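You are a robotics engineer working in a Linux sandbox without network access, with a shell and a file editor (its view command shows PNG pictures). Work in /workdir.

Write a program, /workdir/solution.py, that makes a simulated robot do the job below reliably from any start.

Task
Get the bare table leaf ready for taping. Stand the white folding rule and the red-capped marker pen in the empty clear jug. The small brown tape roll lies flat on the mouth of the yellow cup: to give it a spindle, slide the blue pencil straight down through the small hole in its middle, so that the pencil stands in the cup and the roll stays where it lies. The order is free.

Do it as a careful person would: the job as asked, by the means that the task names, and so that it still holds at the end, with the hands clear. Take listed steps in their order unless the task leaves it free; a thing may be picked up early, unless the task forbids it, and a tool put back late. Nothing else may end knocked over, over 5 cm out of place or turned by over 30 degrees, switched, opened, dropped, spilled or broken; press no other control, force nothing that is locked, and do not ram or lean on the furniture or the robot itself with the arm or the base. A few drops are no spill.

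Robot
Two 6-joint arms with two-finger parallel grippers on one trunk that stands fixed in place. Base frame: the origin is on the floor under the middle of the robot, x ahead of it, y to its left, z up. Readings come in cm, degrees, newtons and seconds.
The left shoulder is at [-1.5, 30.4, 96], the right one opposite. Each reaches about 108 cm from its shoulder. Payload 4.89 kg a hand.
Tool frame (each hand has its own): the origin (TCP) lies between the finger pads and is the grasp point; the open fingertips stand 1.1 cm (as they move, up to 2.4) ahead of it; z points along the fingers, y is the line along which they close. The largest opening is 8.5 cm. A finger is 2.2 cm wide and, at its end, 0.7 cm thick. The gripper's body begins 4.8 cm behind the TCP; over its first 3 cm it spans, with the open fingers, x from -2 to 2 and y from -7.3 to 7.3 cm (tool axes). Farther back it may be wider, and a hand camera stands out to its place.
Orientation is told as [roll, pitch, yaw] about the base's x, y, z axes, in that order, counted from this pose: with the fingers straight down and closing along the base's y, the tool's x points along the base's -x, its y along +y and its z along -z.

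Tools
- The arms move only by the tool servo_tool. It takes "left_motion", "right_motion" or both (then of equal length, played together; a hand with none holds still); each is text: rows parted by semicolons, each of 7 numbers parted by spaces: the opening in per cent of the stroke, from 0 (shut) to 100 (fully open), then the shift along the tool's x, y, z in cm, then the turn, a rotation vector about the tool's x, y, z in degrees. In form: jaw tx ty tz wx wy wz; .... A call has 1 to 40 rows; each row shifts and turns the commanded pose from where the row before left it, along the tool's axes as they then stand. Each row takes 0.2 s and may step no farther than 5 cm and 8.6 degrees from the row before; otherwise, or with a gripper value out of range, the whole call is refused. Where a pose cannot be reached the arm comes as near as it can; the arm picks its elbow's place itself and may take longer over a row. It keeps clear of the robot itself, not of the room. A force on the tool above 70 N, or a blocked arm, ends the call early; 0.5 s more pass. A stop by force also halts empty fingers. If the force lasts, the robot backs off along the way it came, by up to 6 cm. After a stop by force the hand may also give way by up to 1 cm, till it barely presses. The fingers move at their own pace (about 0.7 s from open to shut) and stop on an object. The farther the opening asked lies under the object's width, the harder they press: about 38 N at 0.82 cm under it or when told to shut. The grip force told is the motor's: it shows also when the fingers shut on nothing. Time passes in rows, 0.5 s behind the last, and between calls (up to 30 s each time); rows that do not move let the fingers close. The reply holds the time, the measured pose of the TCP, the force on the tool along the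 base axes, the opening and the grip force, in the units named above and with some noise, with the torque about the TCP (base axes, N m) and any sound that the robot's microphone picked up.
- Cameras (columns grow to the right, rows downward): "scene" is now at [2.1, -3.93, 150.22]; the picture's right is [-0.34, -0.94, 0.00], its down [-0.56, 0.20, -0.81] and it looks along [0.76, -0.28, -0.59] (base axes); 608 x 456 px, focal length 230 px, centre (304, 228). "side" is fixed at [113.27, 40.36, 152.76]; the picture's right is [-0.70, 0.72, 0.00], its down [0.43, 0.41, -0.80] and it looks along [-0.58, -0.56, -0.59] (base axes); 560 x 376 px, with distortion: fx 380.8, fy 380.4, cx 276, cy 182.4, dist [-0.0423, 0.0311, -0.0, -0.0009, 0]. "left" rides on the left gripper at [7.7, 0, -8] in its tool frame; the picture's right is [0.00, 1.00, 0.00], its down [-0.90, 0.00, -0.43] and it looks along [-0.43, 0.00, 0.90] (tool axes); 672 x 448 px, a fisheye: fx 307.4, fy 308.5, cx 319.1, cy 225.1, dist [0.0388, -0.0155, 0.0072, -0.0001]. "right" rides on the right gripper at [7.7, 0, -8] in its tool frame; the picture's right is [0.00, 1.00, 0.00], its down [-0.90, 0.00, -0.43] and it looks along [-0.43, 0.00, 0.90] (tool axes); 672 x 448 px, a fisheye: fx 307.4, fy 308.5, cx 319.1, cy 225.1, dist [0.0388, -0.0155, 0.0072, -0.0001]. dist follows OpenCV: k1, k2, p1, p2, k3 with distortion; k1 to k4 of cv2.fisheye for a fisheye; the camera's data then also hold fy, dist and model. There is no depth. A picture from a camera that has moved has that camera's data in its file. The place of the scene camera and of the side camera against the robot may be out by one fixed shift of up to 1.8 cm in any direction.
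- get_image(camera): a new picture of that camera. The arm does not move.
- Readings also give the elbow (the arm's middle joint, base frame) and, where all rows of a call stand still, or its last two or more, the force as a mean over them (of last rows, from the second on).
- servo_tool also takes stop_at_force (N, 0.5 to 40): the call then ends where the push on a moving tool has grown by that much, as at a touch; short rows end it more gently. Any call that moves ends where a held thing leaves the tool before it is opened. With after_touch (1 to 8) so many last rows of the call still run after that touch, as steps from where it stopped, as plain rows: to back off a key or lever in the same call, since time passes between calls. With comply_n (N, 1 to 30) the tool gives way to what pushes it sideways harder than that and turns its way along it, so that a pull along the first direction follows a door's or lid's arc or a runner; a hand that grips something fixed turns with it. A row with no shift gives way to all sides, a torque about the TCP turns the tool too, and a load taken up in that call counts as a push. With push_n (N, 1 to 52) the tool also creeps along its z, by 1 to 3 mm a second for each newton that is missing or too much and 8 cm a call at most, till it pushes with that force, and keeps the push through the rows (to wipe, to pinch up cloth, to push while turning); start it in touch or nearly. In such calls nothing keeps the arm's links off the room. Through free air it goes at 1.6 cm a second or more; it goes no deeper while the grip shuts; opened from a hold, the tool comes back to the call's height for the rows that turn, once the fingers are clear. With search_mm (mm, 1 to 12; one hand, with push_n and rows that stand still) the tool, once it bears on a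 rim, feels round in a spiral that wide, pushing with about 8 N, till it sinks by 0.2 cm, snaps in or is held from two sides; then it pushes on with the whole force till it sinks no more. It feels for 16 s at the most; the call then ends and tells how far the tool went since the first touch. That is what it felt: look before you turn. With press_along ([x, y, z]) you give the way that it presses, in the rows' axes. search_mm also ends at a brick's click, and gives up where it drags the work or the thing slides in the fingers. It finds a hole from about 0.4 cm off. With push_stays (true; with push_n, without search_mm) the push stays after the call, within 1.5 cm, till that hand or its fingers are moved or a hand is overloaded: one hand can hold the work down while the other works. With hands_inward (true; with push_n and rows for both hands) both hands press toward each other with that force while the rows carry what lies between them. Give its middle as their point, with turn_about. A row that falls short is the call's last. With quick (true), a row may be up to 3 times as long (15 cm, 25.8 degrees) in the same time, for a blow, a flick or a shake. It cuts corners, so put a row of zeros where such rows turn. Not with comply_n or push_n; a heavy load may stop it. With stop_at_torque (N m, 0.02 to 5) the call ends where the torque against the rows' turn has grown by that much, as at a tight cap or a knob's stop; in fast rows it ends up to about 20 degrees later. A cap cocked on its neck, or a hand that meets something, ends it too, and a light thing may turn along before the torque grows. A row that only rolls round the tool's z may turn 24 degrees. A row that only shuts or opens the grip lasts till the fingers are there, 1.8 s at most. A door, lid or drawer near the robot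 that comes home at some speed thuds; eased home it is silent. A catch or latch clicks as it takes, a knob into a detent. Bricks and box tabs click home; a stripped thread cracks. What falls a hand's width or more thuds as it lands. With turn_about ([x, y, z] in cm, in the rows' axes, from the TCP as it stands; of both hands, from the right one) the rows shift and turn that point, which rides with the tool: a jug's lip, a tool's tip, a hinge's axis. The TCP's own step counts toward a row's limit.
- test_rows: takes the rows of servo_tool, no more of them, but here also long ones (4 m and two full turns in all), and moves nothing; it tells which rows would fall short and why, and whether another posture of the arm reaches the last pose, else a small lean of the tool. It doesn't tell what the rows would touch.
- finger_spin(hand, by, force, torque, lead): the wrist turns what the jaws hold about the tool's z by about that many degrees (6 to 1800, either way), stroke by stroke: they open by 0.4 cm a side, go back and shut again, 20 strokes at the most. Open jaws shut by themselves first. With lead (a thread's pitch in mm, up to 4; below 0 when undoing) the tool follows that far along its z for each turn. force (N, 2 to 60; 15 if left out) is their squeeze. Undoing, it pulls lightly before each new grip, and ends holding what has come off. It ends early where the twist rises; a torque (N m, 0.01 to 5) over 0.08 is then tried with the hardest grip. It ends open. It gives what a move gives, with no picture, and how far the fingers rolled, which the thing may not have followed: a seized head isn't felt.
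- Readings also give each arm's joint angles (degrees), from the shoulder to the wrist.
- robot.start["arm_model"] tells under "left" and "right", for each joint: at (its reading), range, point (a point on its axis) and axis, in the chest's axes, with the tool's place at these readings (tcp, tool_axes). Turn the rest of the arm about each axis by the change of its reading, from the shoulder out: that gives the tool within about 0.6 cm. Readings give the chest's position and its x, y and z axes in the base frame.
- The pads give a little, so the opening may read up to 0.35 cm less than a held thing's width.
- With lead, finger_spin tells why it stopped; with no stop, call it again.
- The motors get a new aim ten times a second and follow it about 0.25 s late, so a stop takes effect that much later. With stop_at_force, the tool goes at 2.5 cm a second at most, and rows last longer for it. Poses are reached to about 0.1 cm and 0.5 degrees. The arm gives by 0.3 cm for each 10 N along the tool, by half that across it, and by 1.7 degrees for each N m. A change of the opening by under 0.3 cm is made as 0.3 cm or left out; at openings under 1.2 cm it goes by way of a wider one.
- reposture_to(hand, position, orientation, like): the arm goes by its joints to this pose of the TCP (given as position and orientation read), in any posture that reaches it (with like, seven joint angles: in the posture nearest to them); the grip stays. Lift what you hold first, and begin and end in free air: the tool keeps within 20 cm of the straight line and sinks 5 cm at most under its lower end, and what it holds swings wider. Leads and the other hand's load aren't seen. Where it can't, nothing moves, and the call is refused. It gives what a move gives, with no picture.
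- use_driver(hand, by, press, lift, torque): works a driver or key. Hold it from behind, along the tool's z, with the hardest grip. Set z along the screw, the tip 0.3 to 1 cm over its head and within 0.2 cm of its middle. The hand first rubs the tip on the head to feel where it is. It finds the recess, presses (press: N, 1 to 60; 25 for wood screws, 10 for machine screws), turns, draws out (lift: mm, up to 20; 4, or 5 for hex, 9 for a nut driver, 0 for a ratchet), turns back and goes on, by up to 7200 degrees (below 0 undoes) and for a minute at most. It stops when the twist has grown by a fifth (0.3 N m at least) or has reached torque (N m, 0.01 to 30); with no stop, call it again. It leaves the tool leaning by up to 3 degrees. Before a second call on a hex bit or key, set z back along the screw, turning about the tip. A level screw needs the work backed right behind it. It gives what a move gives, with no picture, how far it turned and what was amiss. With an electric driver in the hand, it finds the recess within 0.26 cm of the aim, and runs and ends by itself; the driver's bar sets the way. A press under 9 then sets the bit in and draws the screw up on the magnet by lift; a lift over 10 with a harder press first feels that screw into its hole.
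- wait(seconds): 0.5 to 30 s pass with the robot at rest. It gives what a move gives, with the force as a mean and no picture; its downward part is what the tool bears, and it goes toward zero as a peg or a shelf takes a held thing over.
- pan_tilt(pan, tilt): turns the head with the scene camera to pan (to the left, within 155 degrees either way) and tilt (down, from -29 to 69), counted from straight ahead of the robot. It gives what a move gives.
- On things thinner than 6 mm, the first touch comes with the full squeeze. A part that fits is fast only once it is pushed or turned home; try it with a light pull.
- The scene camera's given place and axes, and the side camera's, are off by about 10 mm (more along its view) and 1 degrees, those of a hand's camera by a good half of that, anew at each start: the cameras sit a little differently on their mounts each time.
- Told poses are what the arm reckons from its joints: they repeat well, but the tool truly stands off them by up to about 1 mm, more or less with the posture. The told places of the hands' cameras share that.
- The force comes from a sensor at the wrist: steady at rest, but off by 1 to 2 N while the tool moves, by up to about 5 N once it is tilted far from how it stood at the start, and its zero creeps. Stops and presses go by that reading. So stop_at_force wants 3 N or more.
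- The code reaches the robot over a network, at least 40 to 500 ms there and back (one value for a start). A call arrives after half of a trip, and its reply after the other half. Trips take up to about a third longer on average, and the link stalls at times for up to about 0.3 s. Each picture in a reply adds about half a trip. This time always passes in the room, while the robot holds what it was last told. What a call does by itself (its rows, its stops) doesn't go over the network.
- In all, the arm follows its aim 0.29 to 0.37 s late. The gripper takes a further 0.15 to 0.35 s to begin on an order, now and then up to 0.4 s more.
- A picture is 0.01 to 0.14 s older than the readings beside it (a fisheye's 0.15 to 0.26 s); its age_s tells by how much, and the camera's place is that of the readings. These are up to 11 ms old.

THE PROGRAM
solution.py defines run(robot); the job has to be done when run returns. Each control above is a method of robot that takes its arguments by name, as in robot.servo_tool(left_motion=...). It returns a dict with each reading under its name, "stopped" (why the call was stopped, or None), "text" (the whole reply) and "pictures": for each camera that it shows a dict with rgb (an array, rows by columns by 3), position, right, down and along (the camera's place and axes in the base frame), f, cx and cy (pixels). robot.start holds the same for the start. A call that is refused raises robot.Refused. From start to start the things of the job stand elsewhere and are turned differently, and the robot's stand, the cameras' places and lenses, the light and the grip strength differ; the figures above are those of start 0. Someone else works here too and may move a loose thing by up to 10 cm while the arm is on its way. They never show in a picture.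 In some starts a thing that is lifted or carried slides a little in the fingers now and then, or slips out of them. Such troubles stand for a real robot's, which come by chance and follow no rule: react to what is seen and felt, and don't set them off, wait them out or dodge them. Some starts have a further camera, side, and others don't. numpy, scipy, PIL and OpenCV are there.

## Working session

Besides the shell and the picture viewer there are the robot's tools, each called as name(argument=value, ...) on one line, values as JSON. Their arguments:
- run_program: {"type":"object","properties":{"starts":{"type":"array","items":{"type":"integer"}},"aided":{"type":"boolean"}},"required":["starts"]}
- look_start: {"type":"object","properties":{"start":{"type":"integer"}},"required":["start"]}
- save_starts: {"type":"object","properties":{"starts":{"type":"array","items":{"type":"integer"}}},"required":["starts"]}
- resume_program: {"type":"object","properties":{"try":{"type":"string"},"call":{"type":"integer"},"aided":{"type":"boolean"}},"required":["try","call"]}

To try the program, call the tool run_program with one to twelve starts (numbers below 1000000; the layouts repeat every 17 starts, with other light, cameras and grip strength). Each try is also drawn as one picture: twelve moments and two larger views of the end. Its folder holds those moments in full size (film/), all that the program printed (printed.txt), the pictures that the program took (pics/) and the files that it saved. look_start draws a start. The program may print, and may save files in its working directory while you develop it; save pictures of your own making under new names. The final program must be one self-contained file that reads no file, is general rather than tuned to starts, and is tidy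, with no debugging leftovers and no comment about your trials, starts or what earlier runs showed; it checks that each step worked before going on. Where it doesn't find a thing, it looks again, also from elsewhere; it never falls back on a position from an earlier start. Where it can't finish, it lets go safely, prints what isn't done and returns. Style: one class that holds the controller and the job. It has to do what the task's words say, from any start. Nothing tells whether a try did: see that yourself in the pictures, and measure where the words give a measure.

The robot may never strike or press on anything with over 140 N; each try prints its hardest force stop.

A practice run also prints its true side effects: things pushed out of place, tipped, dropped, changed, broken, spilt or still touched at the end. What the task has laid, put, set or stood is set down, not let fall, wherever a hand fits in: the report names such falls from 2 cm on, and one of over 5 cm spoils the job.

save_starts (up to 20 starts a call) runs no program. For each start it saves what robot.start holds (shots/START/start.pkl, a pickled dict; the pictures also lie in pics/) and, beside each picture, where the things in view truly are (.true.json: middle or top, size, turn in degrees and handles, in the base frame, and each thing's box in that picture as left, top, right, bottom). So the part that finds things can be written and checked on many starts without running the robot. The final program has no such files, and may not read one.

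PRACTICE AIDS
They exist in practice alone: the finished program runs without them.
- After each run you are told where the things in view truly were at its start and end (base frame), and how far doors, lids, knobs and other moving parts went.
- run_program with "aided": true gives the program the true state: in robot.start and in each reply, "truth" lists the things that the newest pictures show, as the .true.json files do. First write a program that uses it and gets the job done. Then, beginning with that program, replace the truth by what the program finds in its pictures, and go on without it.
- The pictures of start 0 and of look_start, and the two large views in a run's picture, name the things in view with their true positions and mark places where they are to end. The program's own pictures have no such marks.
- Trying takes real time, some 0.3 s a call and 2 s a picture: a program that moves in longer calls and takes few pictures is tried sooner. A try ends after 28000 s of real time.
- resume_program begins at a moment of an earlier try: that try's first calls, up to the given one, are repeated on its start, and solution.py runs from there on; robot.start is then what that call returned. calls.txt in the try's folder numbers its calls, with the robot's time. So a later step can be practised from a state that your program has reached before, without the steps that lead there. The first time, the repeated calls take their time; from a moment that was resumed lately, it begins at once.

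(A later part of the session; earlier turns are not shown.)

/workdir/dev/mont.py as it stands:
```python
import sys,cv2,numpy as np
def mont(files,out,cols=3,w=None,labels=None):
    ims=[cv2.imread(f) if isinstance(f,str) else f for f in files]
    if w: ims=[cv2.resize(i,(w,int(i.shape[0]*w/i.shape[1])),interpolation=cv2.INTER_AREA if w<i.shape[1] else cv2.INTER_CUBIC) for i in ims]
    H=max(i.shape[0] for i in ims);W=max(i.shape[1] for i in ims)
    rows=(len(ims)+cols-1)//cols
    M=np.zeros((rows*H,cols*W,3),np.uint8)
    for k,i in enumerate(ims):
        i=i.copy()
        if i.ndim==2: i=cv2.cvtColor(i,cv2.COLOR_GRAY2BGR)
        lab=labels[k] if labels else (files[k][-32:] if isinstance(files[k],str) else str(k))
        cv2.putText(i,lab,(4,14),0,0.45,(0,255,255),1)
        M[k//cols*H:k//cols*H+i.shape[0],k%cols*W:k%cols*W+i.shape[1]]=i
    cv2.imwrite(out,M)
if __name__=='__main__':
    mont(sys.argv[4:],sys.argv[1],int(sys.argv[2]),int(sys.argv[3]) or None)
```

```bash
cd /workdir; ls -R runs/002_start1 | head -80; head -c 5000 runs/002_start1/printed.txt; cat runs/002_start1/calls.txt | head -20; ls
```

```text
runs/002_start1:
calls.txt
film
film.png
log.pkl
pics
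printed.txt
solution.py

runs/002_start1/film:
00_0s.png
01_7s.png
02_12s.png
03_12s.png
04_17s.png
05_23s.png
06_28s.png
07_34s.png
08_40s.png
09_40s.png
10_46s.png
11_51s.png

runs/002_start1/pics:
000_left.json
000_left.png
000_right.json
000_right.png
000_scene.json
000_scene.png
000_side.json
000_side.png
002_left.json
002_left.png
004_right.json
004_right.png
007_left.json
007_left.png
009_left.json
009_left.png
012_left.json
012_left.png
014_left.json
014_left.png
018_right.json
018_right.png
021_right.json
021_right.png
023_right.json
023_right.png
026_right.json
026_right.png
028_right.json
028_right.png
031_right.json
031_right.png
036_right.json
036_right.png
039_right.json
039_right.png
042_right.json
042_right.png
043_left.json
043_left.png
/workdir/runs/002_start1 ['.link', 'solution.py', 'printed.txt', 'pics']
{'marker pen': {'name': 'marker pen', 'centre': [52.9, 3.0, 82.9], 'size': [13.5, 2.0, 1.8], 'yaw': -73.0, 'tilt': 0, 'foot_top_z': [82.0, 83.8]}, 'measuring jug': {'name': 'measuring jug', 'centre': [71.6, -14.5, 89.2], 'size': [17.3, 12.0, 14.5], 'yaw': 145.0, 'tilt': 0, 'foot_top_z': [82.0, 96.5], 'handles': [[65.0, -10.0, 90.0]]}, 'folding rule': {'name': 'folding rule', 'centre': [74.7, -47.3, 83.7], 'size': [23.5, 1.7, 3.4], 'yaw': 138.0, 'tilt': 0, 'foot_top_z': [82.0, 85.4]}, 'pencil': {'name': 'pencil', 'centre': [74.0, 37.9, 82.4], 'size': [17.2, 0.8, 0.8], 'yaw': -144.0, 'tilt': 0, 'foot_top_z': [82.0, 82.8]}, 'wetting cup': {'name': 'wetting cup', 'centre': [56.6, 15.8, 90.3], 'size': [6.8, 6.8, 16.5], 'yaw': -44.0, 'tilt': 0, 'foot_top_z': [82.0, 98.5]}, 'small tape roll': {'name': 'small tape roll', 'centre': [56.6, 15.8, 99.3], 'size': [9.0, 9.0, 1.6], 'yaw': -44.0, 'tilt': 0, 'foot_top_z': [98.5, 100.1]}}
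left go [ 55.  30. 122.] 5 err [ 0.04  0.05 -0.01] [-0.2  0.   0.1] None [] 1.8 [-1.8, 0.3, 0.0, 78.3, 78.6, 89.8, -1.7] real 0.5
clock: 1.8
left_position: [55.04, 30.05, 121.99]
left_orientation: [-0.2, 0.0, 0.1]
left_contact_force: [0.2, -0.7, -0.2]
left_wrist_torque: [0.09, 0.03, 0.0]
left_gripper_width: 8.53
left_grip_force: 0.0
left_joint angles: [-1.8, 0.3, 0.0, 78.3, 78.6, 89.8, -1.7]
left_elbow: [6.3, 41.29, 138.5]
right_position: [44.32, -16.74, 125.67]
right_orientation: [0.0, 0.0, 0.1]
right_contact_force: [-0.3, 0.0, 0.2]
right_wrist_torque: [0.0, -0.04, 0.0]
right_gripper_width: 8.53
right_grip_force: 0.0
right_joint angles: [16.4, -4.8, 0.0, 77.7, 72.8, 90.0, 16.3]
right_elbow: [2.4, -42.29, 138.4]
left joints allow a turn about the tool's z of: [170.0, -170.0]
chest position: [-0.02, -0.0, 96.01]
chest axes: [[1.0, 0.0, 0.0001], [0.0, 1.0, 0.0001], [-0.0001, -0.0001, 1.0]]
head pan, tilt: [-9.1, 44.5]
snap l0 ['stopped', 'text', 'taken', 'truth', 'pictures'] real 0.9
taken
right go [ 55. -30. 122.] 5 err [-0.02 -0.01  0.03] [ 0.2 -0.1  0.1] None [] 4.3 [-1.8, 0.3, 0.0, 78.2, 78.4, 89.8, -1.9] real 0.6
snap r0 ['stopped', 'text', 'taken', 'truth', 'pictures'] real 0.7
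left go [ 56.6  15.8 112. ] 5 err [-0.03 -0.03  0.01] [ 0.1 -0.   0.1] None [] 6.7 [13.8, 8.4, 0.0, 84.3, 92.7, 90.1, 14.0] real 0.6
snap cup1 ['stopped', 'text', 'taken', 'truth', 'pictures'] real 0.8
left go [ 60.1  15.8 105. ] 4 err [-0.08 -0.03  0.  ] [ 0.03  0.2  -0.27] None [] 8.9 [11.1, 27.8, 0.0, 65.8, 69.2, 85.4, 9.8] real 0.6
snap cup2 ['stopped', 'text', 'taken', 'truth', 'pictures'] real 0.8
left go [ 74.   37.9 112. ] 7 err [ 0.12  0.02 -0.1 ] [-0.1 -0.4  0. ] None [] 11.9 [-7.9, 25.0, 0.0, 62.6, 87.2, 90.0, -8.0] real 0.7
snap pen1 ['stopped', 'text', 'taken', 'truth', 'pictures'] real 0.8
left go [77.  37.9 92. ] 6 err [ 0.02  0.06 -0.01] [ 0.04  0.2  -0.09] None [] 14.8 [-6.6, 49.3, 0.0, 48.8, 73.5, 92.8, -6.1] real 0.7
snap pen2 ['stopped', 'text', 'taken', 'truth', 'pictures'] real 0.8
left go [ 74.   37.9 115. ] 6 err [ 0.02 -0.09  0.  ] [ 0.3 -0.3 -0. ] None [] 17.5 [-7.7, 25.2, 0.0, 57.8, 82.7, 90.3, -7.6] real 0.7
right go [ 68.6 -14.5 120. ] 6 err [ 0.04 -0.02 -0.01] [-0.1 -0.1  0.1] None [] 19.6 [12.4, 27.1, 0.0, 47.5, 74.5, 90.1, 12.3] real 0.7
snap jug1 ['stopped', 'text', 'taken', 'truth', 'pictures'] real 0.7
right go [ 75.1 -14.5 112. ] 4 err [-2.04 -0.1   2.15] [ 0.31  7.3  -0.27] None [] 22.6 [10.4, 54.4, 0.0, 5.8, 42.8, 86.6, 10.2] real 0.6
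snap jug2 ['stopped', 'text', 'taken', 'truth', 'pictures'] real 0.9
right go [ 66.6 -14.5 104. ] 4 err [ 0.18 -0.02  0.03] [ 0.1 -0.2  0.1] None [] 25.8 [12.7, 23.3, 0.0, 76.7, 99.9, 89.8, 12.6] real 0.8
snap jug3 ['stopped', 'text', 'taken', 'truth', 'pictures'] real 0.8
right go [ 59.6 -14.5 104. ] 4 err [ 0.02  0.09 -0.03] [0.   0.2  0.17] None [] 28.1 [18.0, 6.1, 0.0, 111.6, 146.6, 99.0, 15.6] real 0.5
snap jug4 ['stopped', 'text', 'taken', 'truth', 'pictures'] real 0.8
right go [ 69.7 -47.3 110. ] 9 err [-0.17 -0.1   0.02] [ 0.2  0.2 -0.3] None [] 31.4 [-17.1, 18.0, 0.0, 75.3, 93.4, 89.8, -16.8] real 1.0
snap rule1 ['stopped', 'text', 'taken', 'truth', 'pictures'] real 0.8
right go [ 72.7 -47.3  94. ] 5 err [ 0.   -0.04 -0.09] [-0.1 -0.1  0. ] None [] 33.9 [-15.1, 32.5, 0.0, 75.9, 98.7, 92.7, -14.9] real 0.8
snap rule2 ['stopped', 'text', 'taken', 'truth', 'pictures'] real 0.9
right go [ 55. -30. 120.] 9 err [ 0.03 -0.05 -0.01] [-0.1  0.   0.2] None [] 37.2 [-1.6, -0.2, 0.0, 81.8, 81.6, 90.1, -1.9] real 0.9
right go [ 55. -10. 120.] 9 err [0.01 0.04 0.05] [-0.2  -0.29 -0.21] None [] 39.9 [-4.8, 0.1, 0.0, 101.3, 87.7, 20.8, -14.2] real 0.8
left go [ 55.  15. 118.] 8 err [ 0.03 -0.01  0.01] [ 0.1 -0.1  0.1] None [] 42.4 [15.0, 7.3, 0.0, 76.7, 83.9, 90.1, 15.1] real 0.9
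snap hand1 ['stopped', 'text', 'taken', 'truth', 'pictures'] real 1.0
left go [ 55.  15. 118.] 12 err [-0.01 -0.03 -0.01] [-0.2 -0.1  0.2] None [] 46.2 [15.0, 7.1, 0.0, 77.1, 84.4, 90.0, 105.2] real 1.0
s1 1.8 s servo_tool
2 2.2 s get_image
3 4.3 s servo_tool
4 4.6 s get_image
5 6.7 s servo_tool
6 7.0 s get_image
7 8.9 s servo_tool
8 9.4 s get_image
9 11.9 s servo_tool
10 12.3 s get_image
11 14.8 s servo_tool
12 15.1 s get_image
13 17.5 s servo_tool
14 19.6 s servo_tool
15 20.0 s get_image
16 22.6 s servo_tool
17 22.9 s get_image
18 25.8 s servo_tool
19 26.1 s get_image
20 28.1 s servo_tool
dev
pics
runs
shots
solution.py
start0
```

View /workdir/runs/002_start1/film.png

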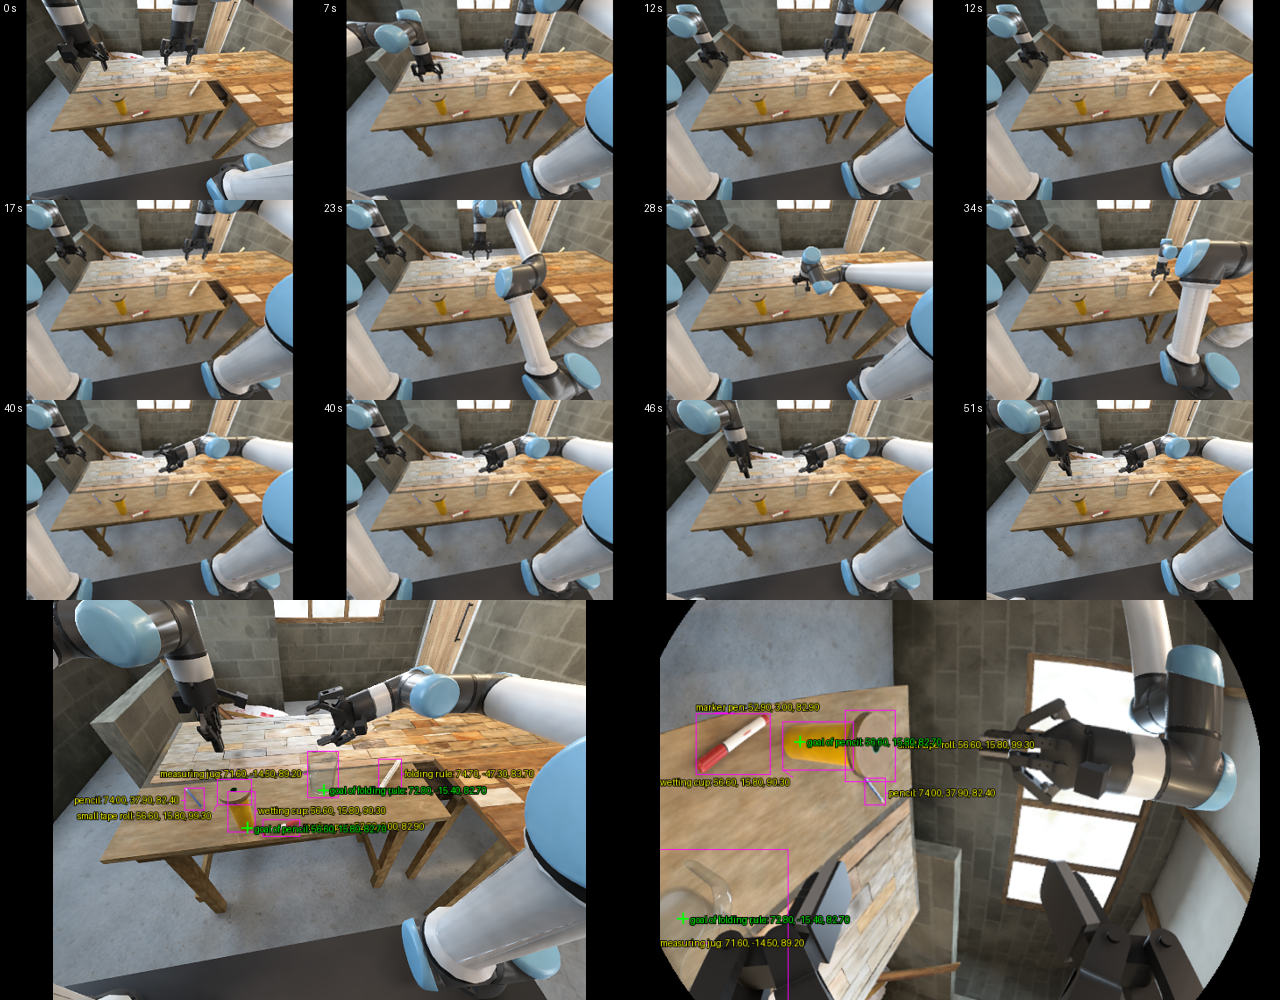

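```bash
cd /workdir; P=runs/002_start1/pics; python3 dev/mont.py /tmp/a.png 3 0 $P/{002_left,004_right,007_left,009_left,012_left,014_left,018_right,021_right,023_right}.png;  python3 dev/mont.py /tmp/b.png 3 0 $P/{026_right,028_right,031_right,036_right,039_right,042_right,043_left}.png
```

```text
(no output)
```

View /tmp/a.png

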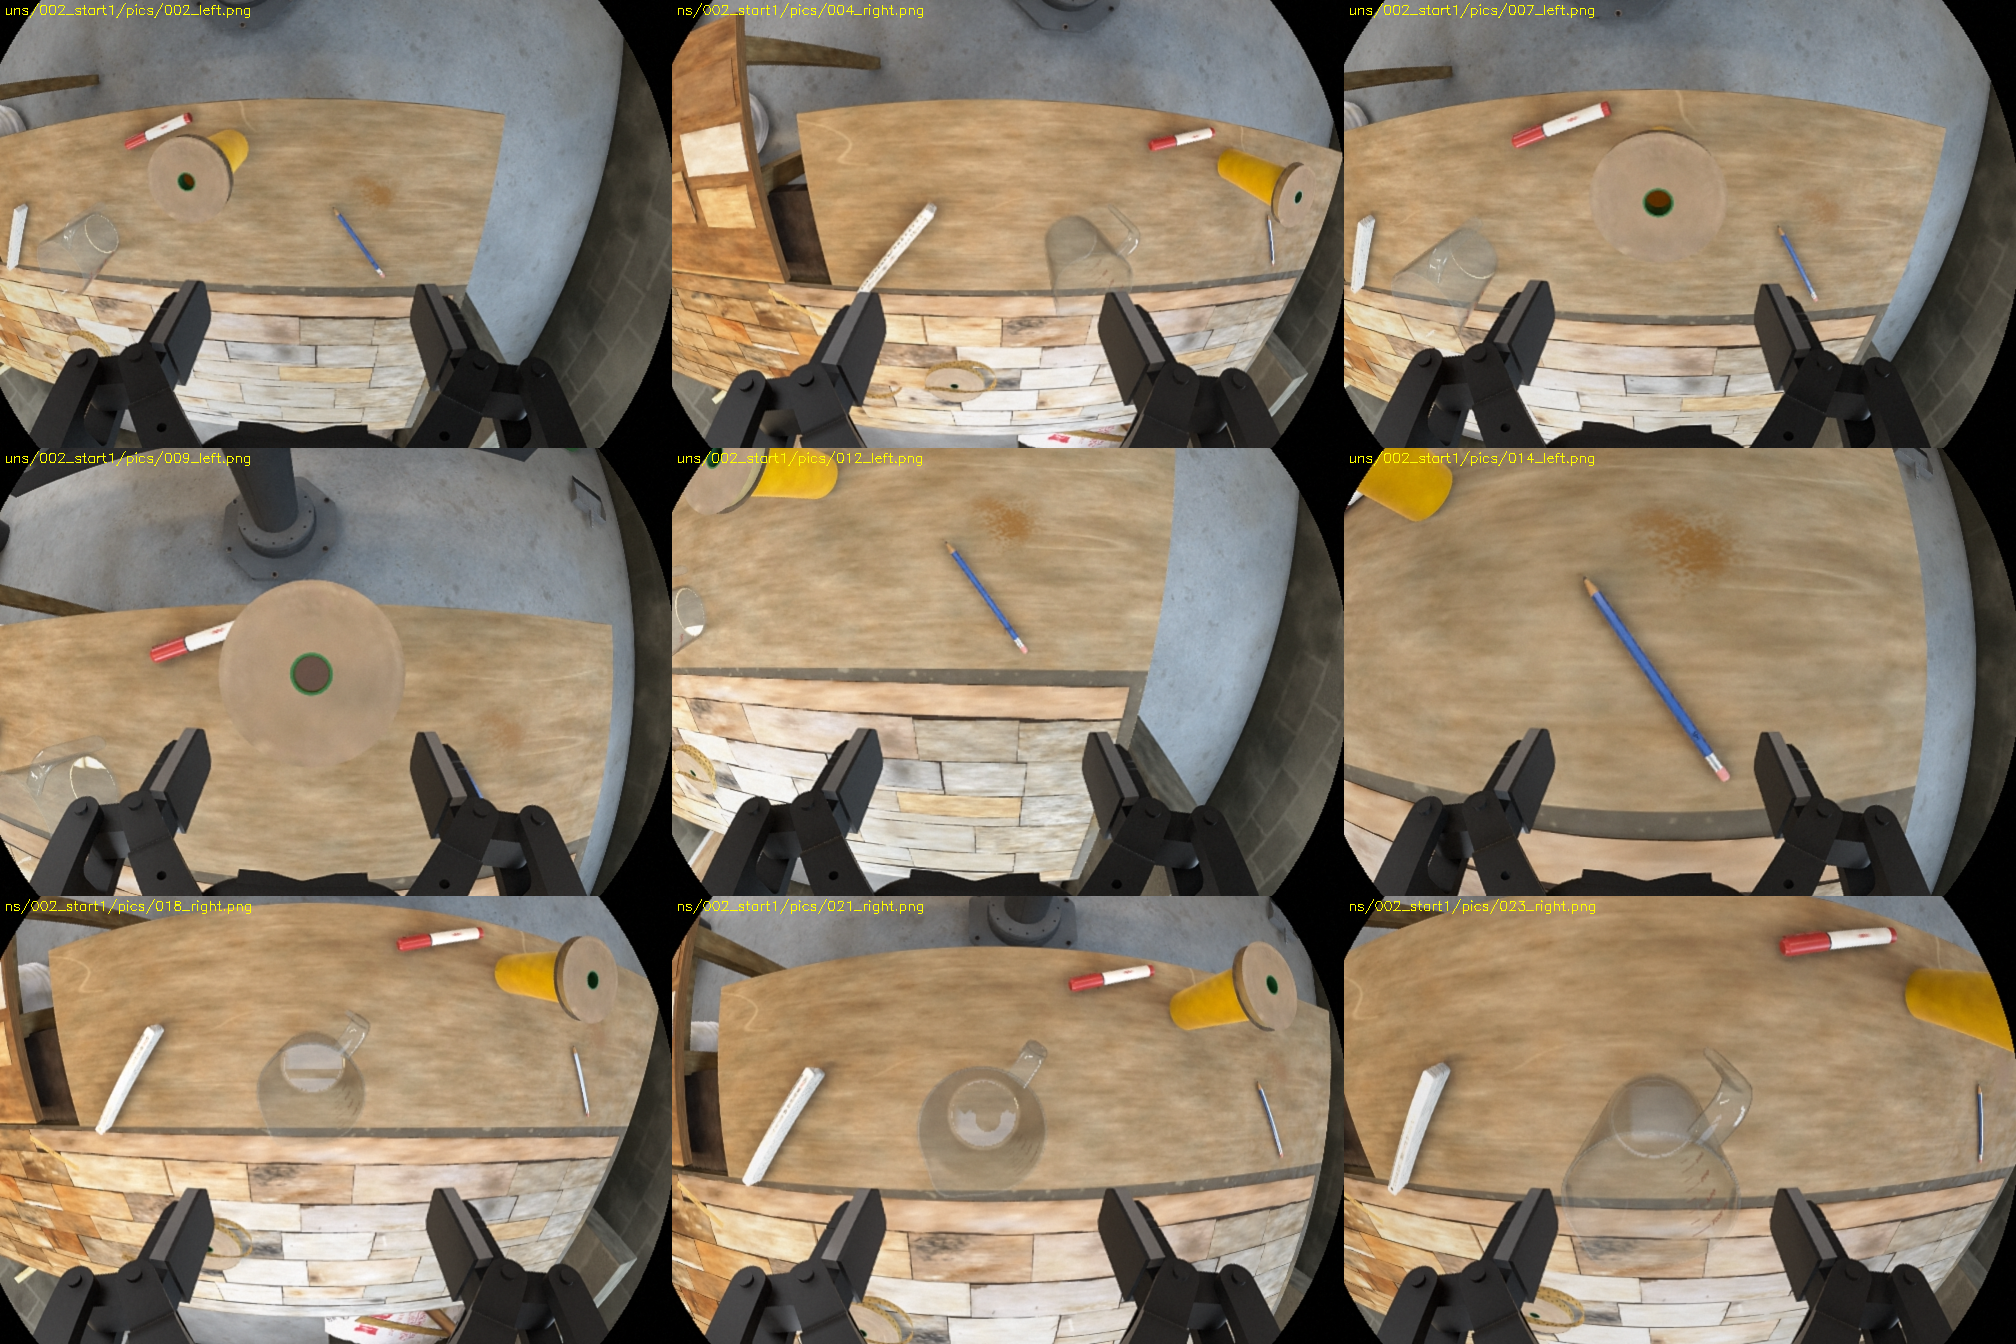

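View /tmp/b.png

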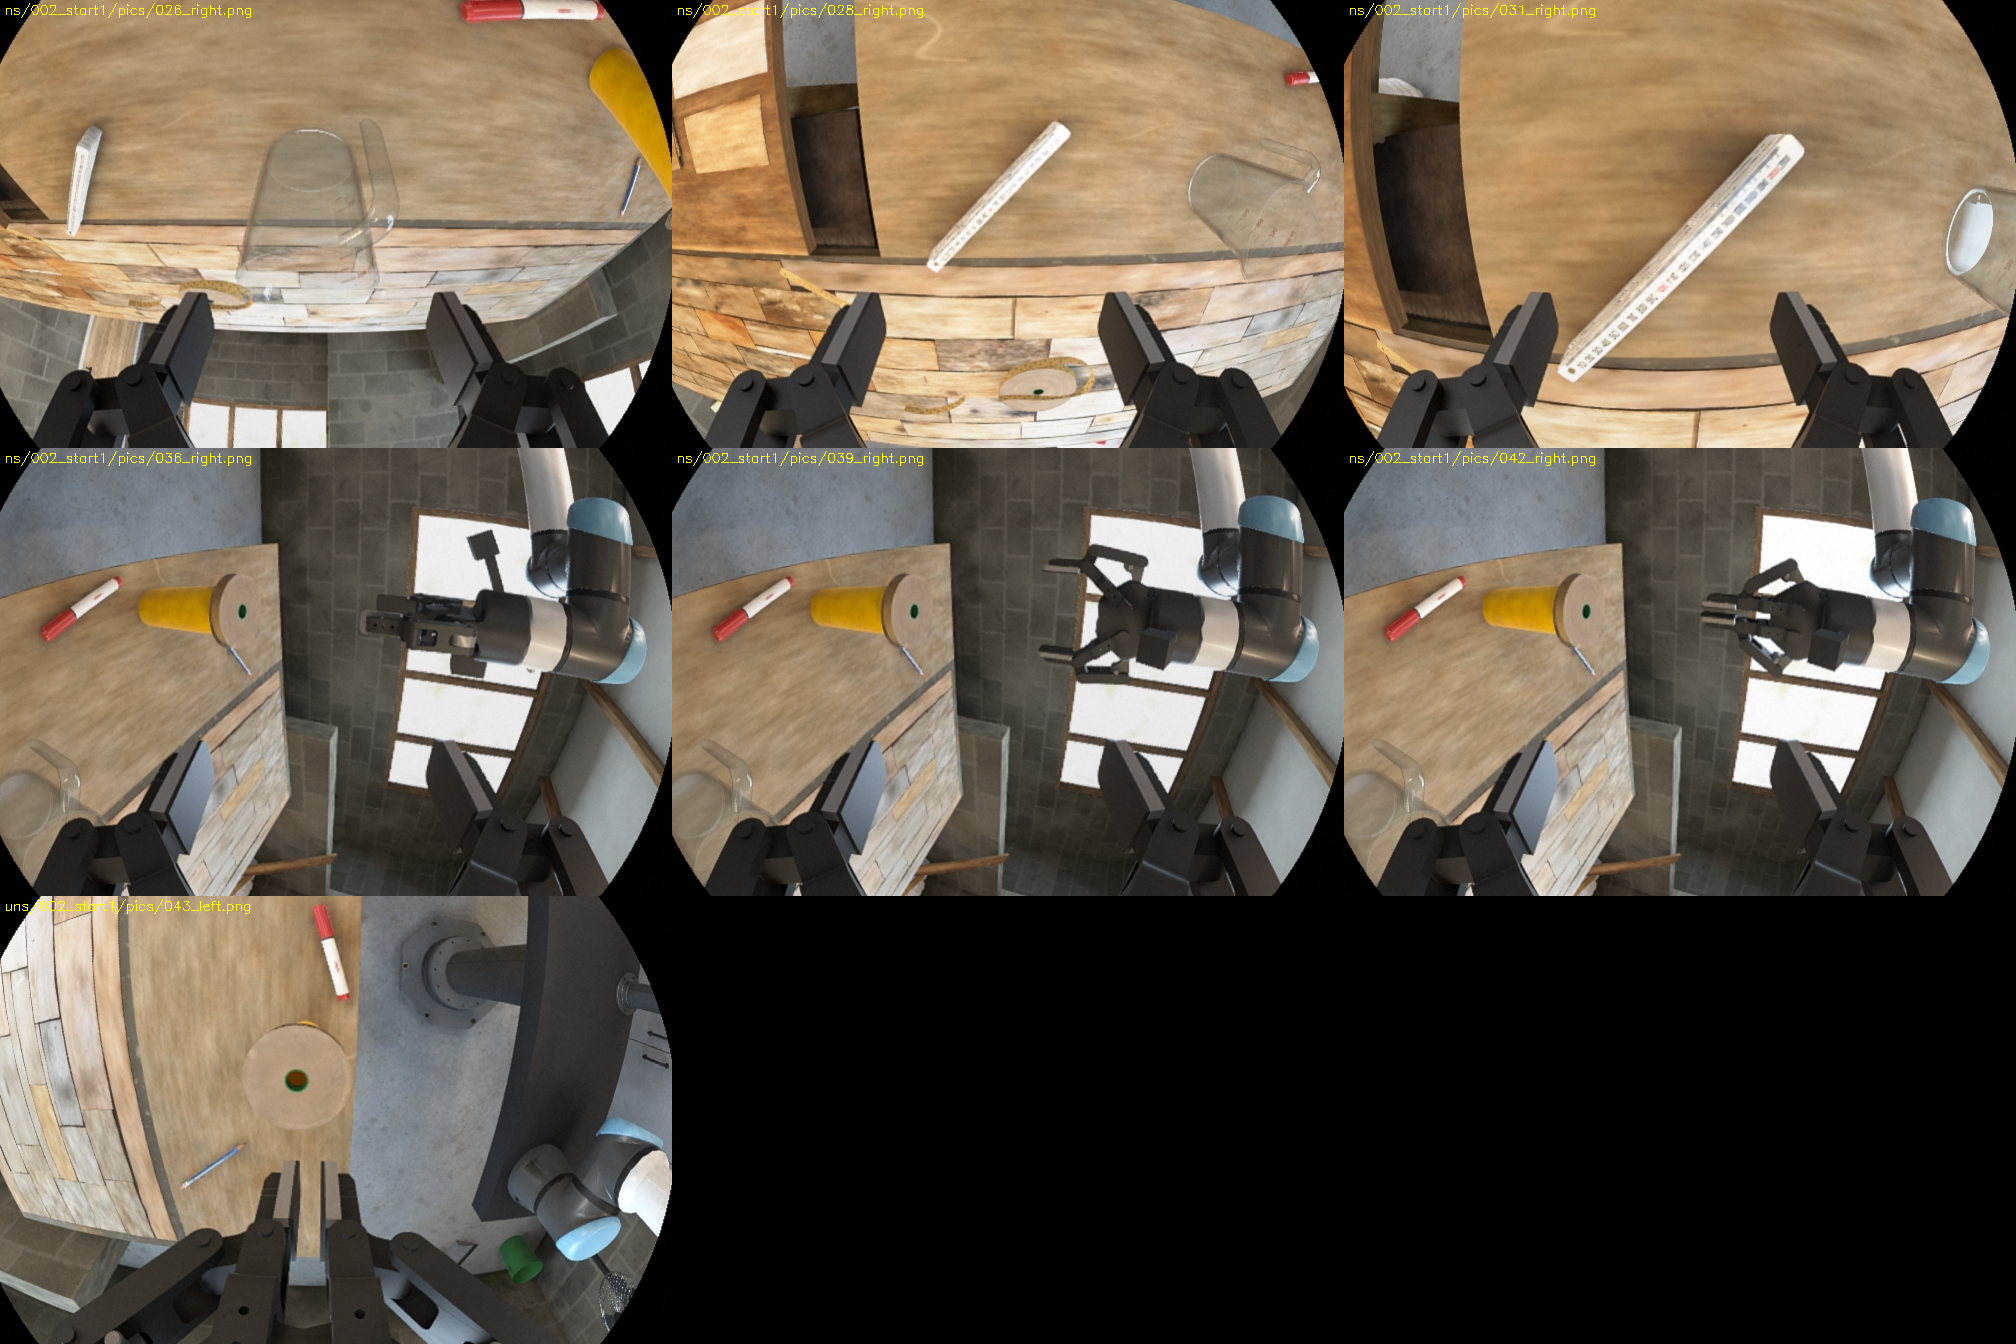

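```bash
cd /workdir; cat > dev/v0.py <<'E'
import numpy as np, cv2, pickle, json, time
from scipy.spatial.transform import Rotation as Ro
from scipy.optimize import least_squares
np.set_printoptions(precision=3,suppress=True,linewidth=200)
def load(path):
    d=json.load(open(path[:-4]+'.json')); d={k:(np.array(v) if isinstance(v,list) else v) for k,v in d.items()}
    d['rgb']=cv2.imread(path)[:,:,::-1].copy(); return d
def frame(p,c=None):
    C=np.array([p['right'],p['down'],p['along']]).T
    u,_,vt=np.linalg.svd(C); C=u@vt
    o=np.array(p['position'],float)
    if c is not None:
        o=o+C@c[:3]; C=C@Ro.from_rotvec(c[3:],degrees=True).as_matrix()
    return o,C
def project(p,P,c=None):
    o,C=frame(p,c); v=(P-o)@C
    r=np.hypot(v[...,0],v[...,1])+1e-9
    if p.get('model')=='fisheye':
        th=np.arctan2(r,v[...,2]);k=p['dist'];t2=th*th
        s=th*(1+t2*(k[0]+t2*(k[1]+t2*(k[2]+t2*k[3]))))/r
    else: s=1/np.maximum(v[...,2],1e-3)
    return np.stack([p['cx']+p['f']*s*v[...,0],p['cy']+p.get('fy',p['f'])*s*v[...,1]],-1)
def camray(p,uv):
    uv=np.array(uv,float)
    x=(uv[...,0]-p['cx'])/p['f'];y=(uv[...,1]-p['cy'])/p.get('fy',p['f'])
    rd=np.hypot(x,y)+1e-12
    if p.get('model')=='fisheye':
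        th=rd.copy();k=p['dist']
        for _ in range(8):
            t2=th*th; th=rd/(1+t2*(k[0]+t2*(k[1]+t2*(k[2]+t2*k[3]))))
    else: th=np.arctan(rd)
    return np.stack([np.sin(th)*x/rd,np.sin(th)*y/rd,np.cos(th)],-1)
def onplane(p,uv,z,c=None):
    o,C=frame(p,c); d=camray(p,uv)@C.T
    return o+d*((z-o[2])/d[...,2])[...,None]
def usable(p):
    h,w=p['rgb'].shape[:2]
    v,u=np.mgrid[:h,:w]
    ok=np.hypot(u-p['cx'],v-p['cy'])<325
    g=cv2.GaussianBlur(p['rgb'],(0,0),1).max(2)
    dark=((g<75)&(v>255)).astype(np.uint8)
    dark=cv2.morphologyEx(dark,cv2.MORPH_OPEN,np.ones((7,7),np.uint8))
    dark=cv2.dilate(dark,np.ones((31,31),np.uint8))
    return (ok&(dark==0)).astype(np.uint8)
def ortho(p,box,res,z,c=None):
    xs=np.arange(box[0],box[1],res);ys=np.arange(box[2],box[3],res)
    X,Y=np.meshgrid(xs,ys,indexing='ij')
    uv=project(p,np.stack([X,Y,np.full_like(X,z)],-1),c).astype(np.float32)
    return cv2.remap(p['rgb'],uv[...,0],uv[...,1],cv2.INTER_CUBIC),cv2.remap(usable(p),uv[...,0],uv[...,1],cv2.INTER_NEAREST)
def tracks(pics,cs,box=(40,125,-85,85),res=0.2,z=82,half=12,reach=10):
    G=[];M=[]
    for p,c in zip(pics,cs):
        im,ok=ortho(p,box,res,z,c)
        o,_=frame(p,c)
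        X,Y=np.meshgrid(np.arange(box[0],box[1],res),np.arange(box[2],box[3],res),indexing='ij')
        ok=ok&(np.hypot(X-o[0],Y-o[1])<1.5*(o[2]-z))
        g=np.log(cv2.cvtColor(im,cv2.COLOR_RGB2GRAY).astype(np.float32)+20)
        G.append(cv2.GaussianBlur(g,(0,0),1)-cv2.GaussianBlur(g,(0,0),5))
        M.append(cv2.erode(ok.astype(np.uint8),np.ones((2*half+9,)*2,np.uint8),borderValue=0))
    T=[];taken=np.zeros_like(M[0]);m=half+reach
    for i in range(len(pics)):
        mask=M[i]*(taken==0);mask[:m]=0;mask[-m:]=0;mask[:,:m]=0;mask[:,-m:]=0
        pts=cv2.goodFeaturesToTrack(G[i],300,0.0005,12,mask=mask.astype(np.uint8),blockSize=13)
        for u,v in (pts[:,0].astype(int) if pts is not None else []):
            t=G[i][v-half:v+half+1,u-half:u+half+1];tr={i:(v,u)}
            for j in range(len(pics)):
                if j==i or not M[j][v,u]: continue
                s=cv2.matchTemplate(G[j][v-m:v+m+1,u-m:u+m+1],t,cv2.TM_CCOEFF_NORMED)
                a,b=np.unravel_index(s.argmax(),s.shape)
                if s[a,b]<0.8 or min(a,b)==0 or max(a,b)==2*reach: continue
                g=np.array([s[a+1,b]-s[a-1,b],s[a,b+1]-s[a,b-1]])/2
                hxy=(s[a+1,b+1]+s[a-1,b-1]-s[a+1,b-1]-s[a-1,b+1])/4
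                H=np.array([[s[a+1,b]+s[a-1,b]-2*s[a,b],hxy],[hxy,s[a,b+1]+s[a,b-1]-2*s[a,b]]])
                if np.linalg.eigvalsh(H)[1]>-0.02: continue
                d=-np.linalg.solve(H,g)
                tr[j]=(v+a-reach+d[0],u+b-reach+d[1])
            if len(tr)>=3:
                cv2.circle(taken,(int(u),int(v)),10,1,-1)
                T.append({j:camray(pics[j],project(pics[j],np.array([box[0]+q[0]*res,box[2]+q[1]*res,z]),cs[j])) for j,q in tr.items()})
    return T
def adjust(pics,who,T,x0):
    n=len(pics);D=np.zeros((len(T),n,3));W=np.zeros((len(T),n))
    for k,t in enumerate(T):
        for j,d in t.items(): D[k,j]=d;W[k,j]=1
    def solve(x):
        F=[frame(p,x[6*w:6*w+6]) for p,w in zip(pics,who)]
        O=np.array([f[0] for f in F]);C=np.array([f[1] for f in F])
        d=np.einsum('jab,kjb->kja',C,D)
        A=(np.eye(3)-d[...,:,None]*d[...,None,:])*W[...,None,None]
        P=np.linalg.solve(A.sum(1)+1e-9*np.eye(3),np.einsum('kjab,jb->ka',A,O)[...,None])[...,0]
        v=P[:,None]-O;e=np.einsum('kjab,kjb->kja',A,v)/np.linalg.norm(v,axis=2)[...,None]*307
        return P,e
    f=lambda x:np.concatenate([solve(x)[1][W>0].ravel(),x*0.3])
    r=least_squares(f,x0,loss='cauchy',f_scale=0.4)
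    P,e=solve(r.x)
    return r.x,P,np.linalg.norm(e,axis=2).max(1),np.median(np.linalg.norm(e,axis=2)[W>0])
E
cat > dev/t1.py <<'E'
import sys;sys.path.insert(0,'dev')
from v0 import *
P='runs/002_start1/pics/'
L=[load(P+f'{n}_left.png') for n in '000 002 007 009 012 014 043'.split()]
R=[load(P+f'{n}_right.png') for n in '000 004 018 021 023 026 028 031'.split()]
for nm,pics,who in (('L',L,[0]*len(L)),('R',R,[0]*len(R)),('LR',L+R,[0]*len(L)+[1]*len(R))):
    x=np.zeros(6*(max(who)+1))
    for it in range(2):
        t0=time.time()
        T=tracks(pics,[x[6*w:6*w+6] for w in who]);t1=time.time()
        x,Pt,e,med=adjust(pics,who,T,x)
        g=e<1
        print(nm,len(T),g.sum(),x,'med',round(med,2),'z leaf',np.median(Pt[g&(Pt[:,0]<83),2]),(g&(Pt[:,0]<83)).sum(),'z veneer',np.median(Pt[g&(Pt[:,0]>92),2]),t1-t0,time.time()-t1)
np.save('dev/cal1.npy',x)
ims=[ortho(p,(35,125,-95,85),0.25,82,x[6*w:6*w+6]) for p,w in zip(pics,who)]
from mont import mont
mont([(i*(m[...,None]*0.6+0.4)).astype(np.uint8)[:,:,::-1] for i,m in [ims[k] for k in (0,1,4,7,8,9)]],'/tmp/a.png',2)
E
python3 dev/t1.py
```

```text
L 288 281 [ 0.391  0.055 -0.528 -0.108  0.085 -0.599] med 0.19 z leaf 81.87520983571618 242 z veneer 82.0591834531566 1.1311445236206055 0.035706520080566406
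L 295 287 [ 0.394  0.065 -0.513 -0.088  0.087 -0.593] med 0.19 z leaf 81.850903017927 251 z veneer 82.03707181479162 1.1089246273040771 0.019225358963012695
R 314 297 [-0.418 -0.205  0.309  0.061  0.544 -0.136] med 0.17 z leaf 81.95470706582682 261 z veneer 82.17932010810306 1.4208710193634033 0.03746151924133301
R 310 290 [-0.262 -0.21   0.312  0.058  0.539 -0.138] med 0.17 z leaf 81.96269434538752 254 z veneer 82.16835513613313 1.413104772567749 0.0235443115234375
LR 530 484 [ 0.4   -0.004 -0.574 -0.183  0.086 -0.66  -0.26  -0.067  0.345  0.041  0.529 -0.1  ] med 0.21 z leaf 81.9532625711227 396 z veneer 82.23353440808982 3.5663604736328125 0.2121291160583496
LR 509 458 [ 0.4   -0.003 -0.569 -0.178  0.085 -0.659 -0.261 -0.07   0.35   0.041  0.53  -0.095] med 0.21 z leaf 81.94782802755219 374 z veneer 82.22048320090308 3.392590045928955 0.09335803985595703
```

View /tmp/a.png

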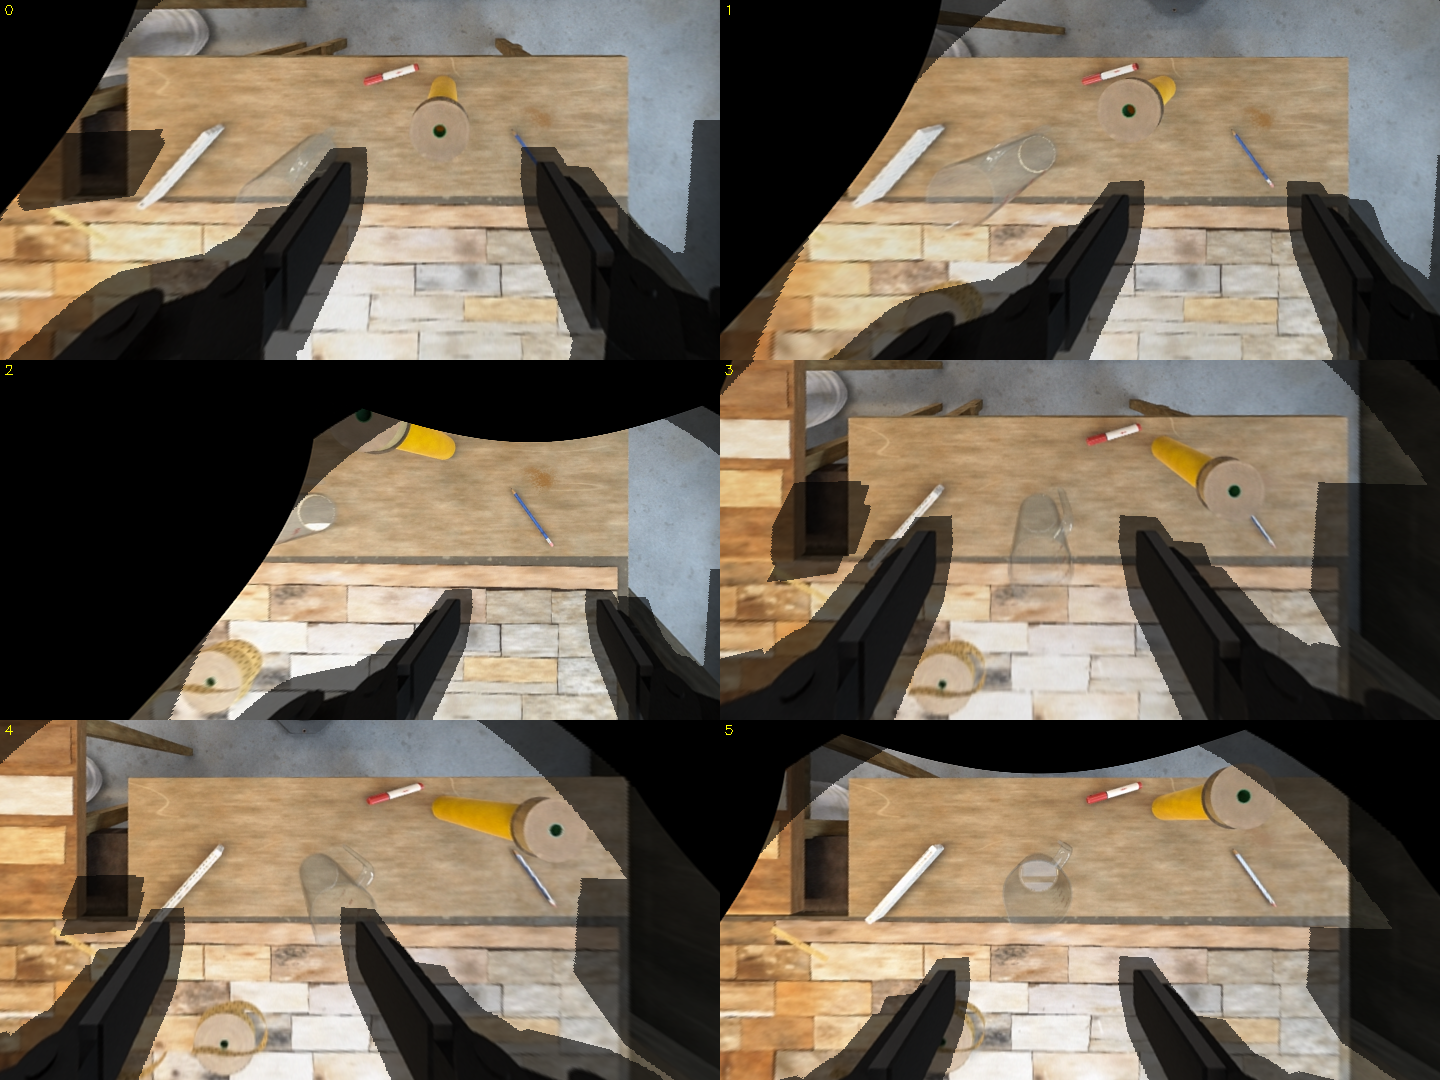

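```bash
cd /workdir; cat > dev/t2.py <<'E'
import sys;sys.path.insert(0,'dev')
from v0 import *
from mont import mont
P='runs/002_start1/pics/';x=np.load('dev/cal1.npy');cl,cr=x[:6],x[6:]
def plane(p,c,o,a,b,ha,hb,res,step=1):
    s=np.arange(-ha,ha,res);t=np.arange(-hb,hb,res)
    S,T=np.meshgrid(s,t)
    uv=project(p,np.array(o)+S[...,None]*np.array(a)+T[...,None]*np.array(b),c).astype(np.float32)
    im=cv2.remap(p['rgb'],uv[...,0],uv[...,1],cv2.INTER_CUBIC)[:,:,::-1].copy()
    for i in np.arange(-int(ha),int(ha)+1,step):
        for j in np.arange(-int(hb),int(hb)+1,step):
            cv2.circle(im,(int(round((i+ha)/res)),int(round((j+hb)/res))),3 if i==0 or j==0 else (2 if i%5==0 or j%5==0 else 1),(0,0,255) if i==0 or j==0 else (255,255,0),-1)
    return im
ex,ey,ez=np.eye(3)
ims=[]
ims.append(plane(load(P+'009_left.png'),cl,[56.6,15.8,100.1],ey,ex,5,5,1/60))
j=np.array([71.6,-14.5])-2.0*np.array([np.cos(np.radians(145)),np.sin(np.radians(145))])
print(j)
ims.append(plane(load(P+'021_right.png'),cr,[*j,96.5],ey,ex,12,12,1/25))
ims.append(plane(load(P+'021_right.png'),cr,[*j,82.5],ey,ex,12,12,1/25))
ims.append(plane(load(P+'026_right.png'),cr,[*j,89],ey,-ez,12,12,1/25))
ims.append(plane(load(P+'028_right.png'),cr,[*j,89],[-0.819,0.574,0],-ez,12,12,1/25))
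d=np.array([np.cos(np.radians(-144)),np.sin(np.radians(-144)),0])
a=plane(load(P+'014_left.png'),cl,[74,37.9,82.4],d,np.cross(d,ez),10,2,1/30)
d=np.array([np.cos(np.radians(-73)),np.sin(np.radians(-73)),0])
b=plane(load(P+'007_left.png'),cl,[52.9,3,82.9],d,np.cross(d,ez),10,3,1/30)
d=np.array([np.cos(np.radians(138)),np.sin(np.radians(138)),0])
c=plane(load(P+'031_right.png'),cr,[74.7,-47.3,85.4],d,np.cross(d,ez),15,4,1/20)
ims.append(np.vstack([a,b,c]))
mont(ims,'/tmp/a.png',3)
ims=[plane(load(P+'036_right.png'),cr,[55,15,128],-ex,-ez,14,14,1/25),plane(load(P+'039_right.png'),cr,[55,15,128],-ex,-ez,14,14,1/25),plane(load(P+'042_right.png'),cr,[55,15,128],-ex,-ez,14,14,1/25)]
mont(ims,'/tmp/b.png',3)
E
python3 dev/t2.py
```

```text
[ 73.238 -15.647]
```

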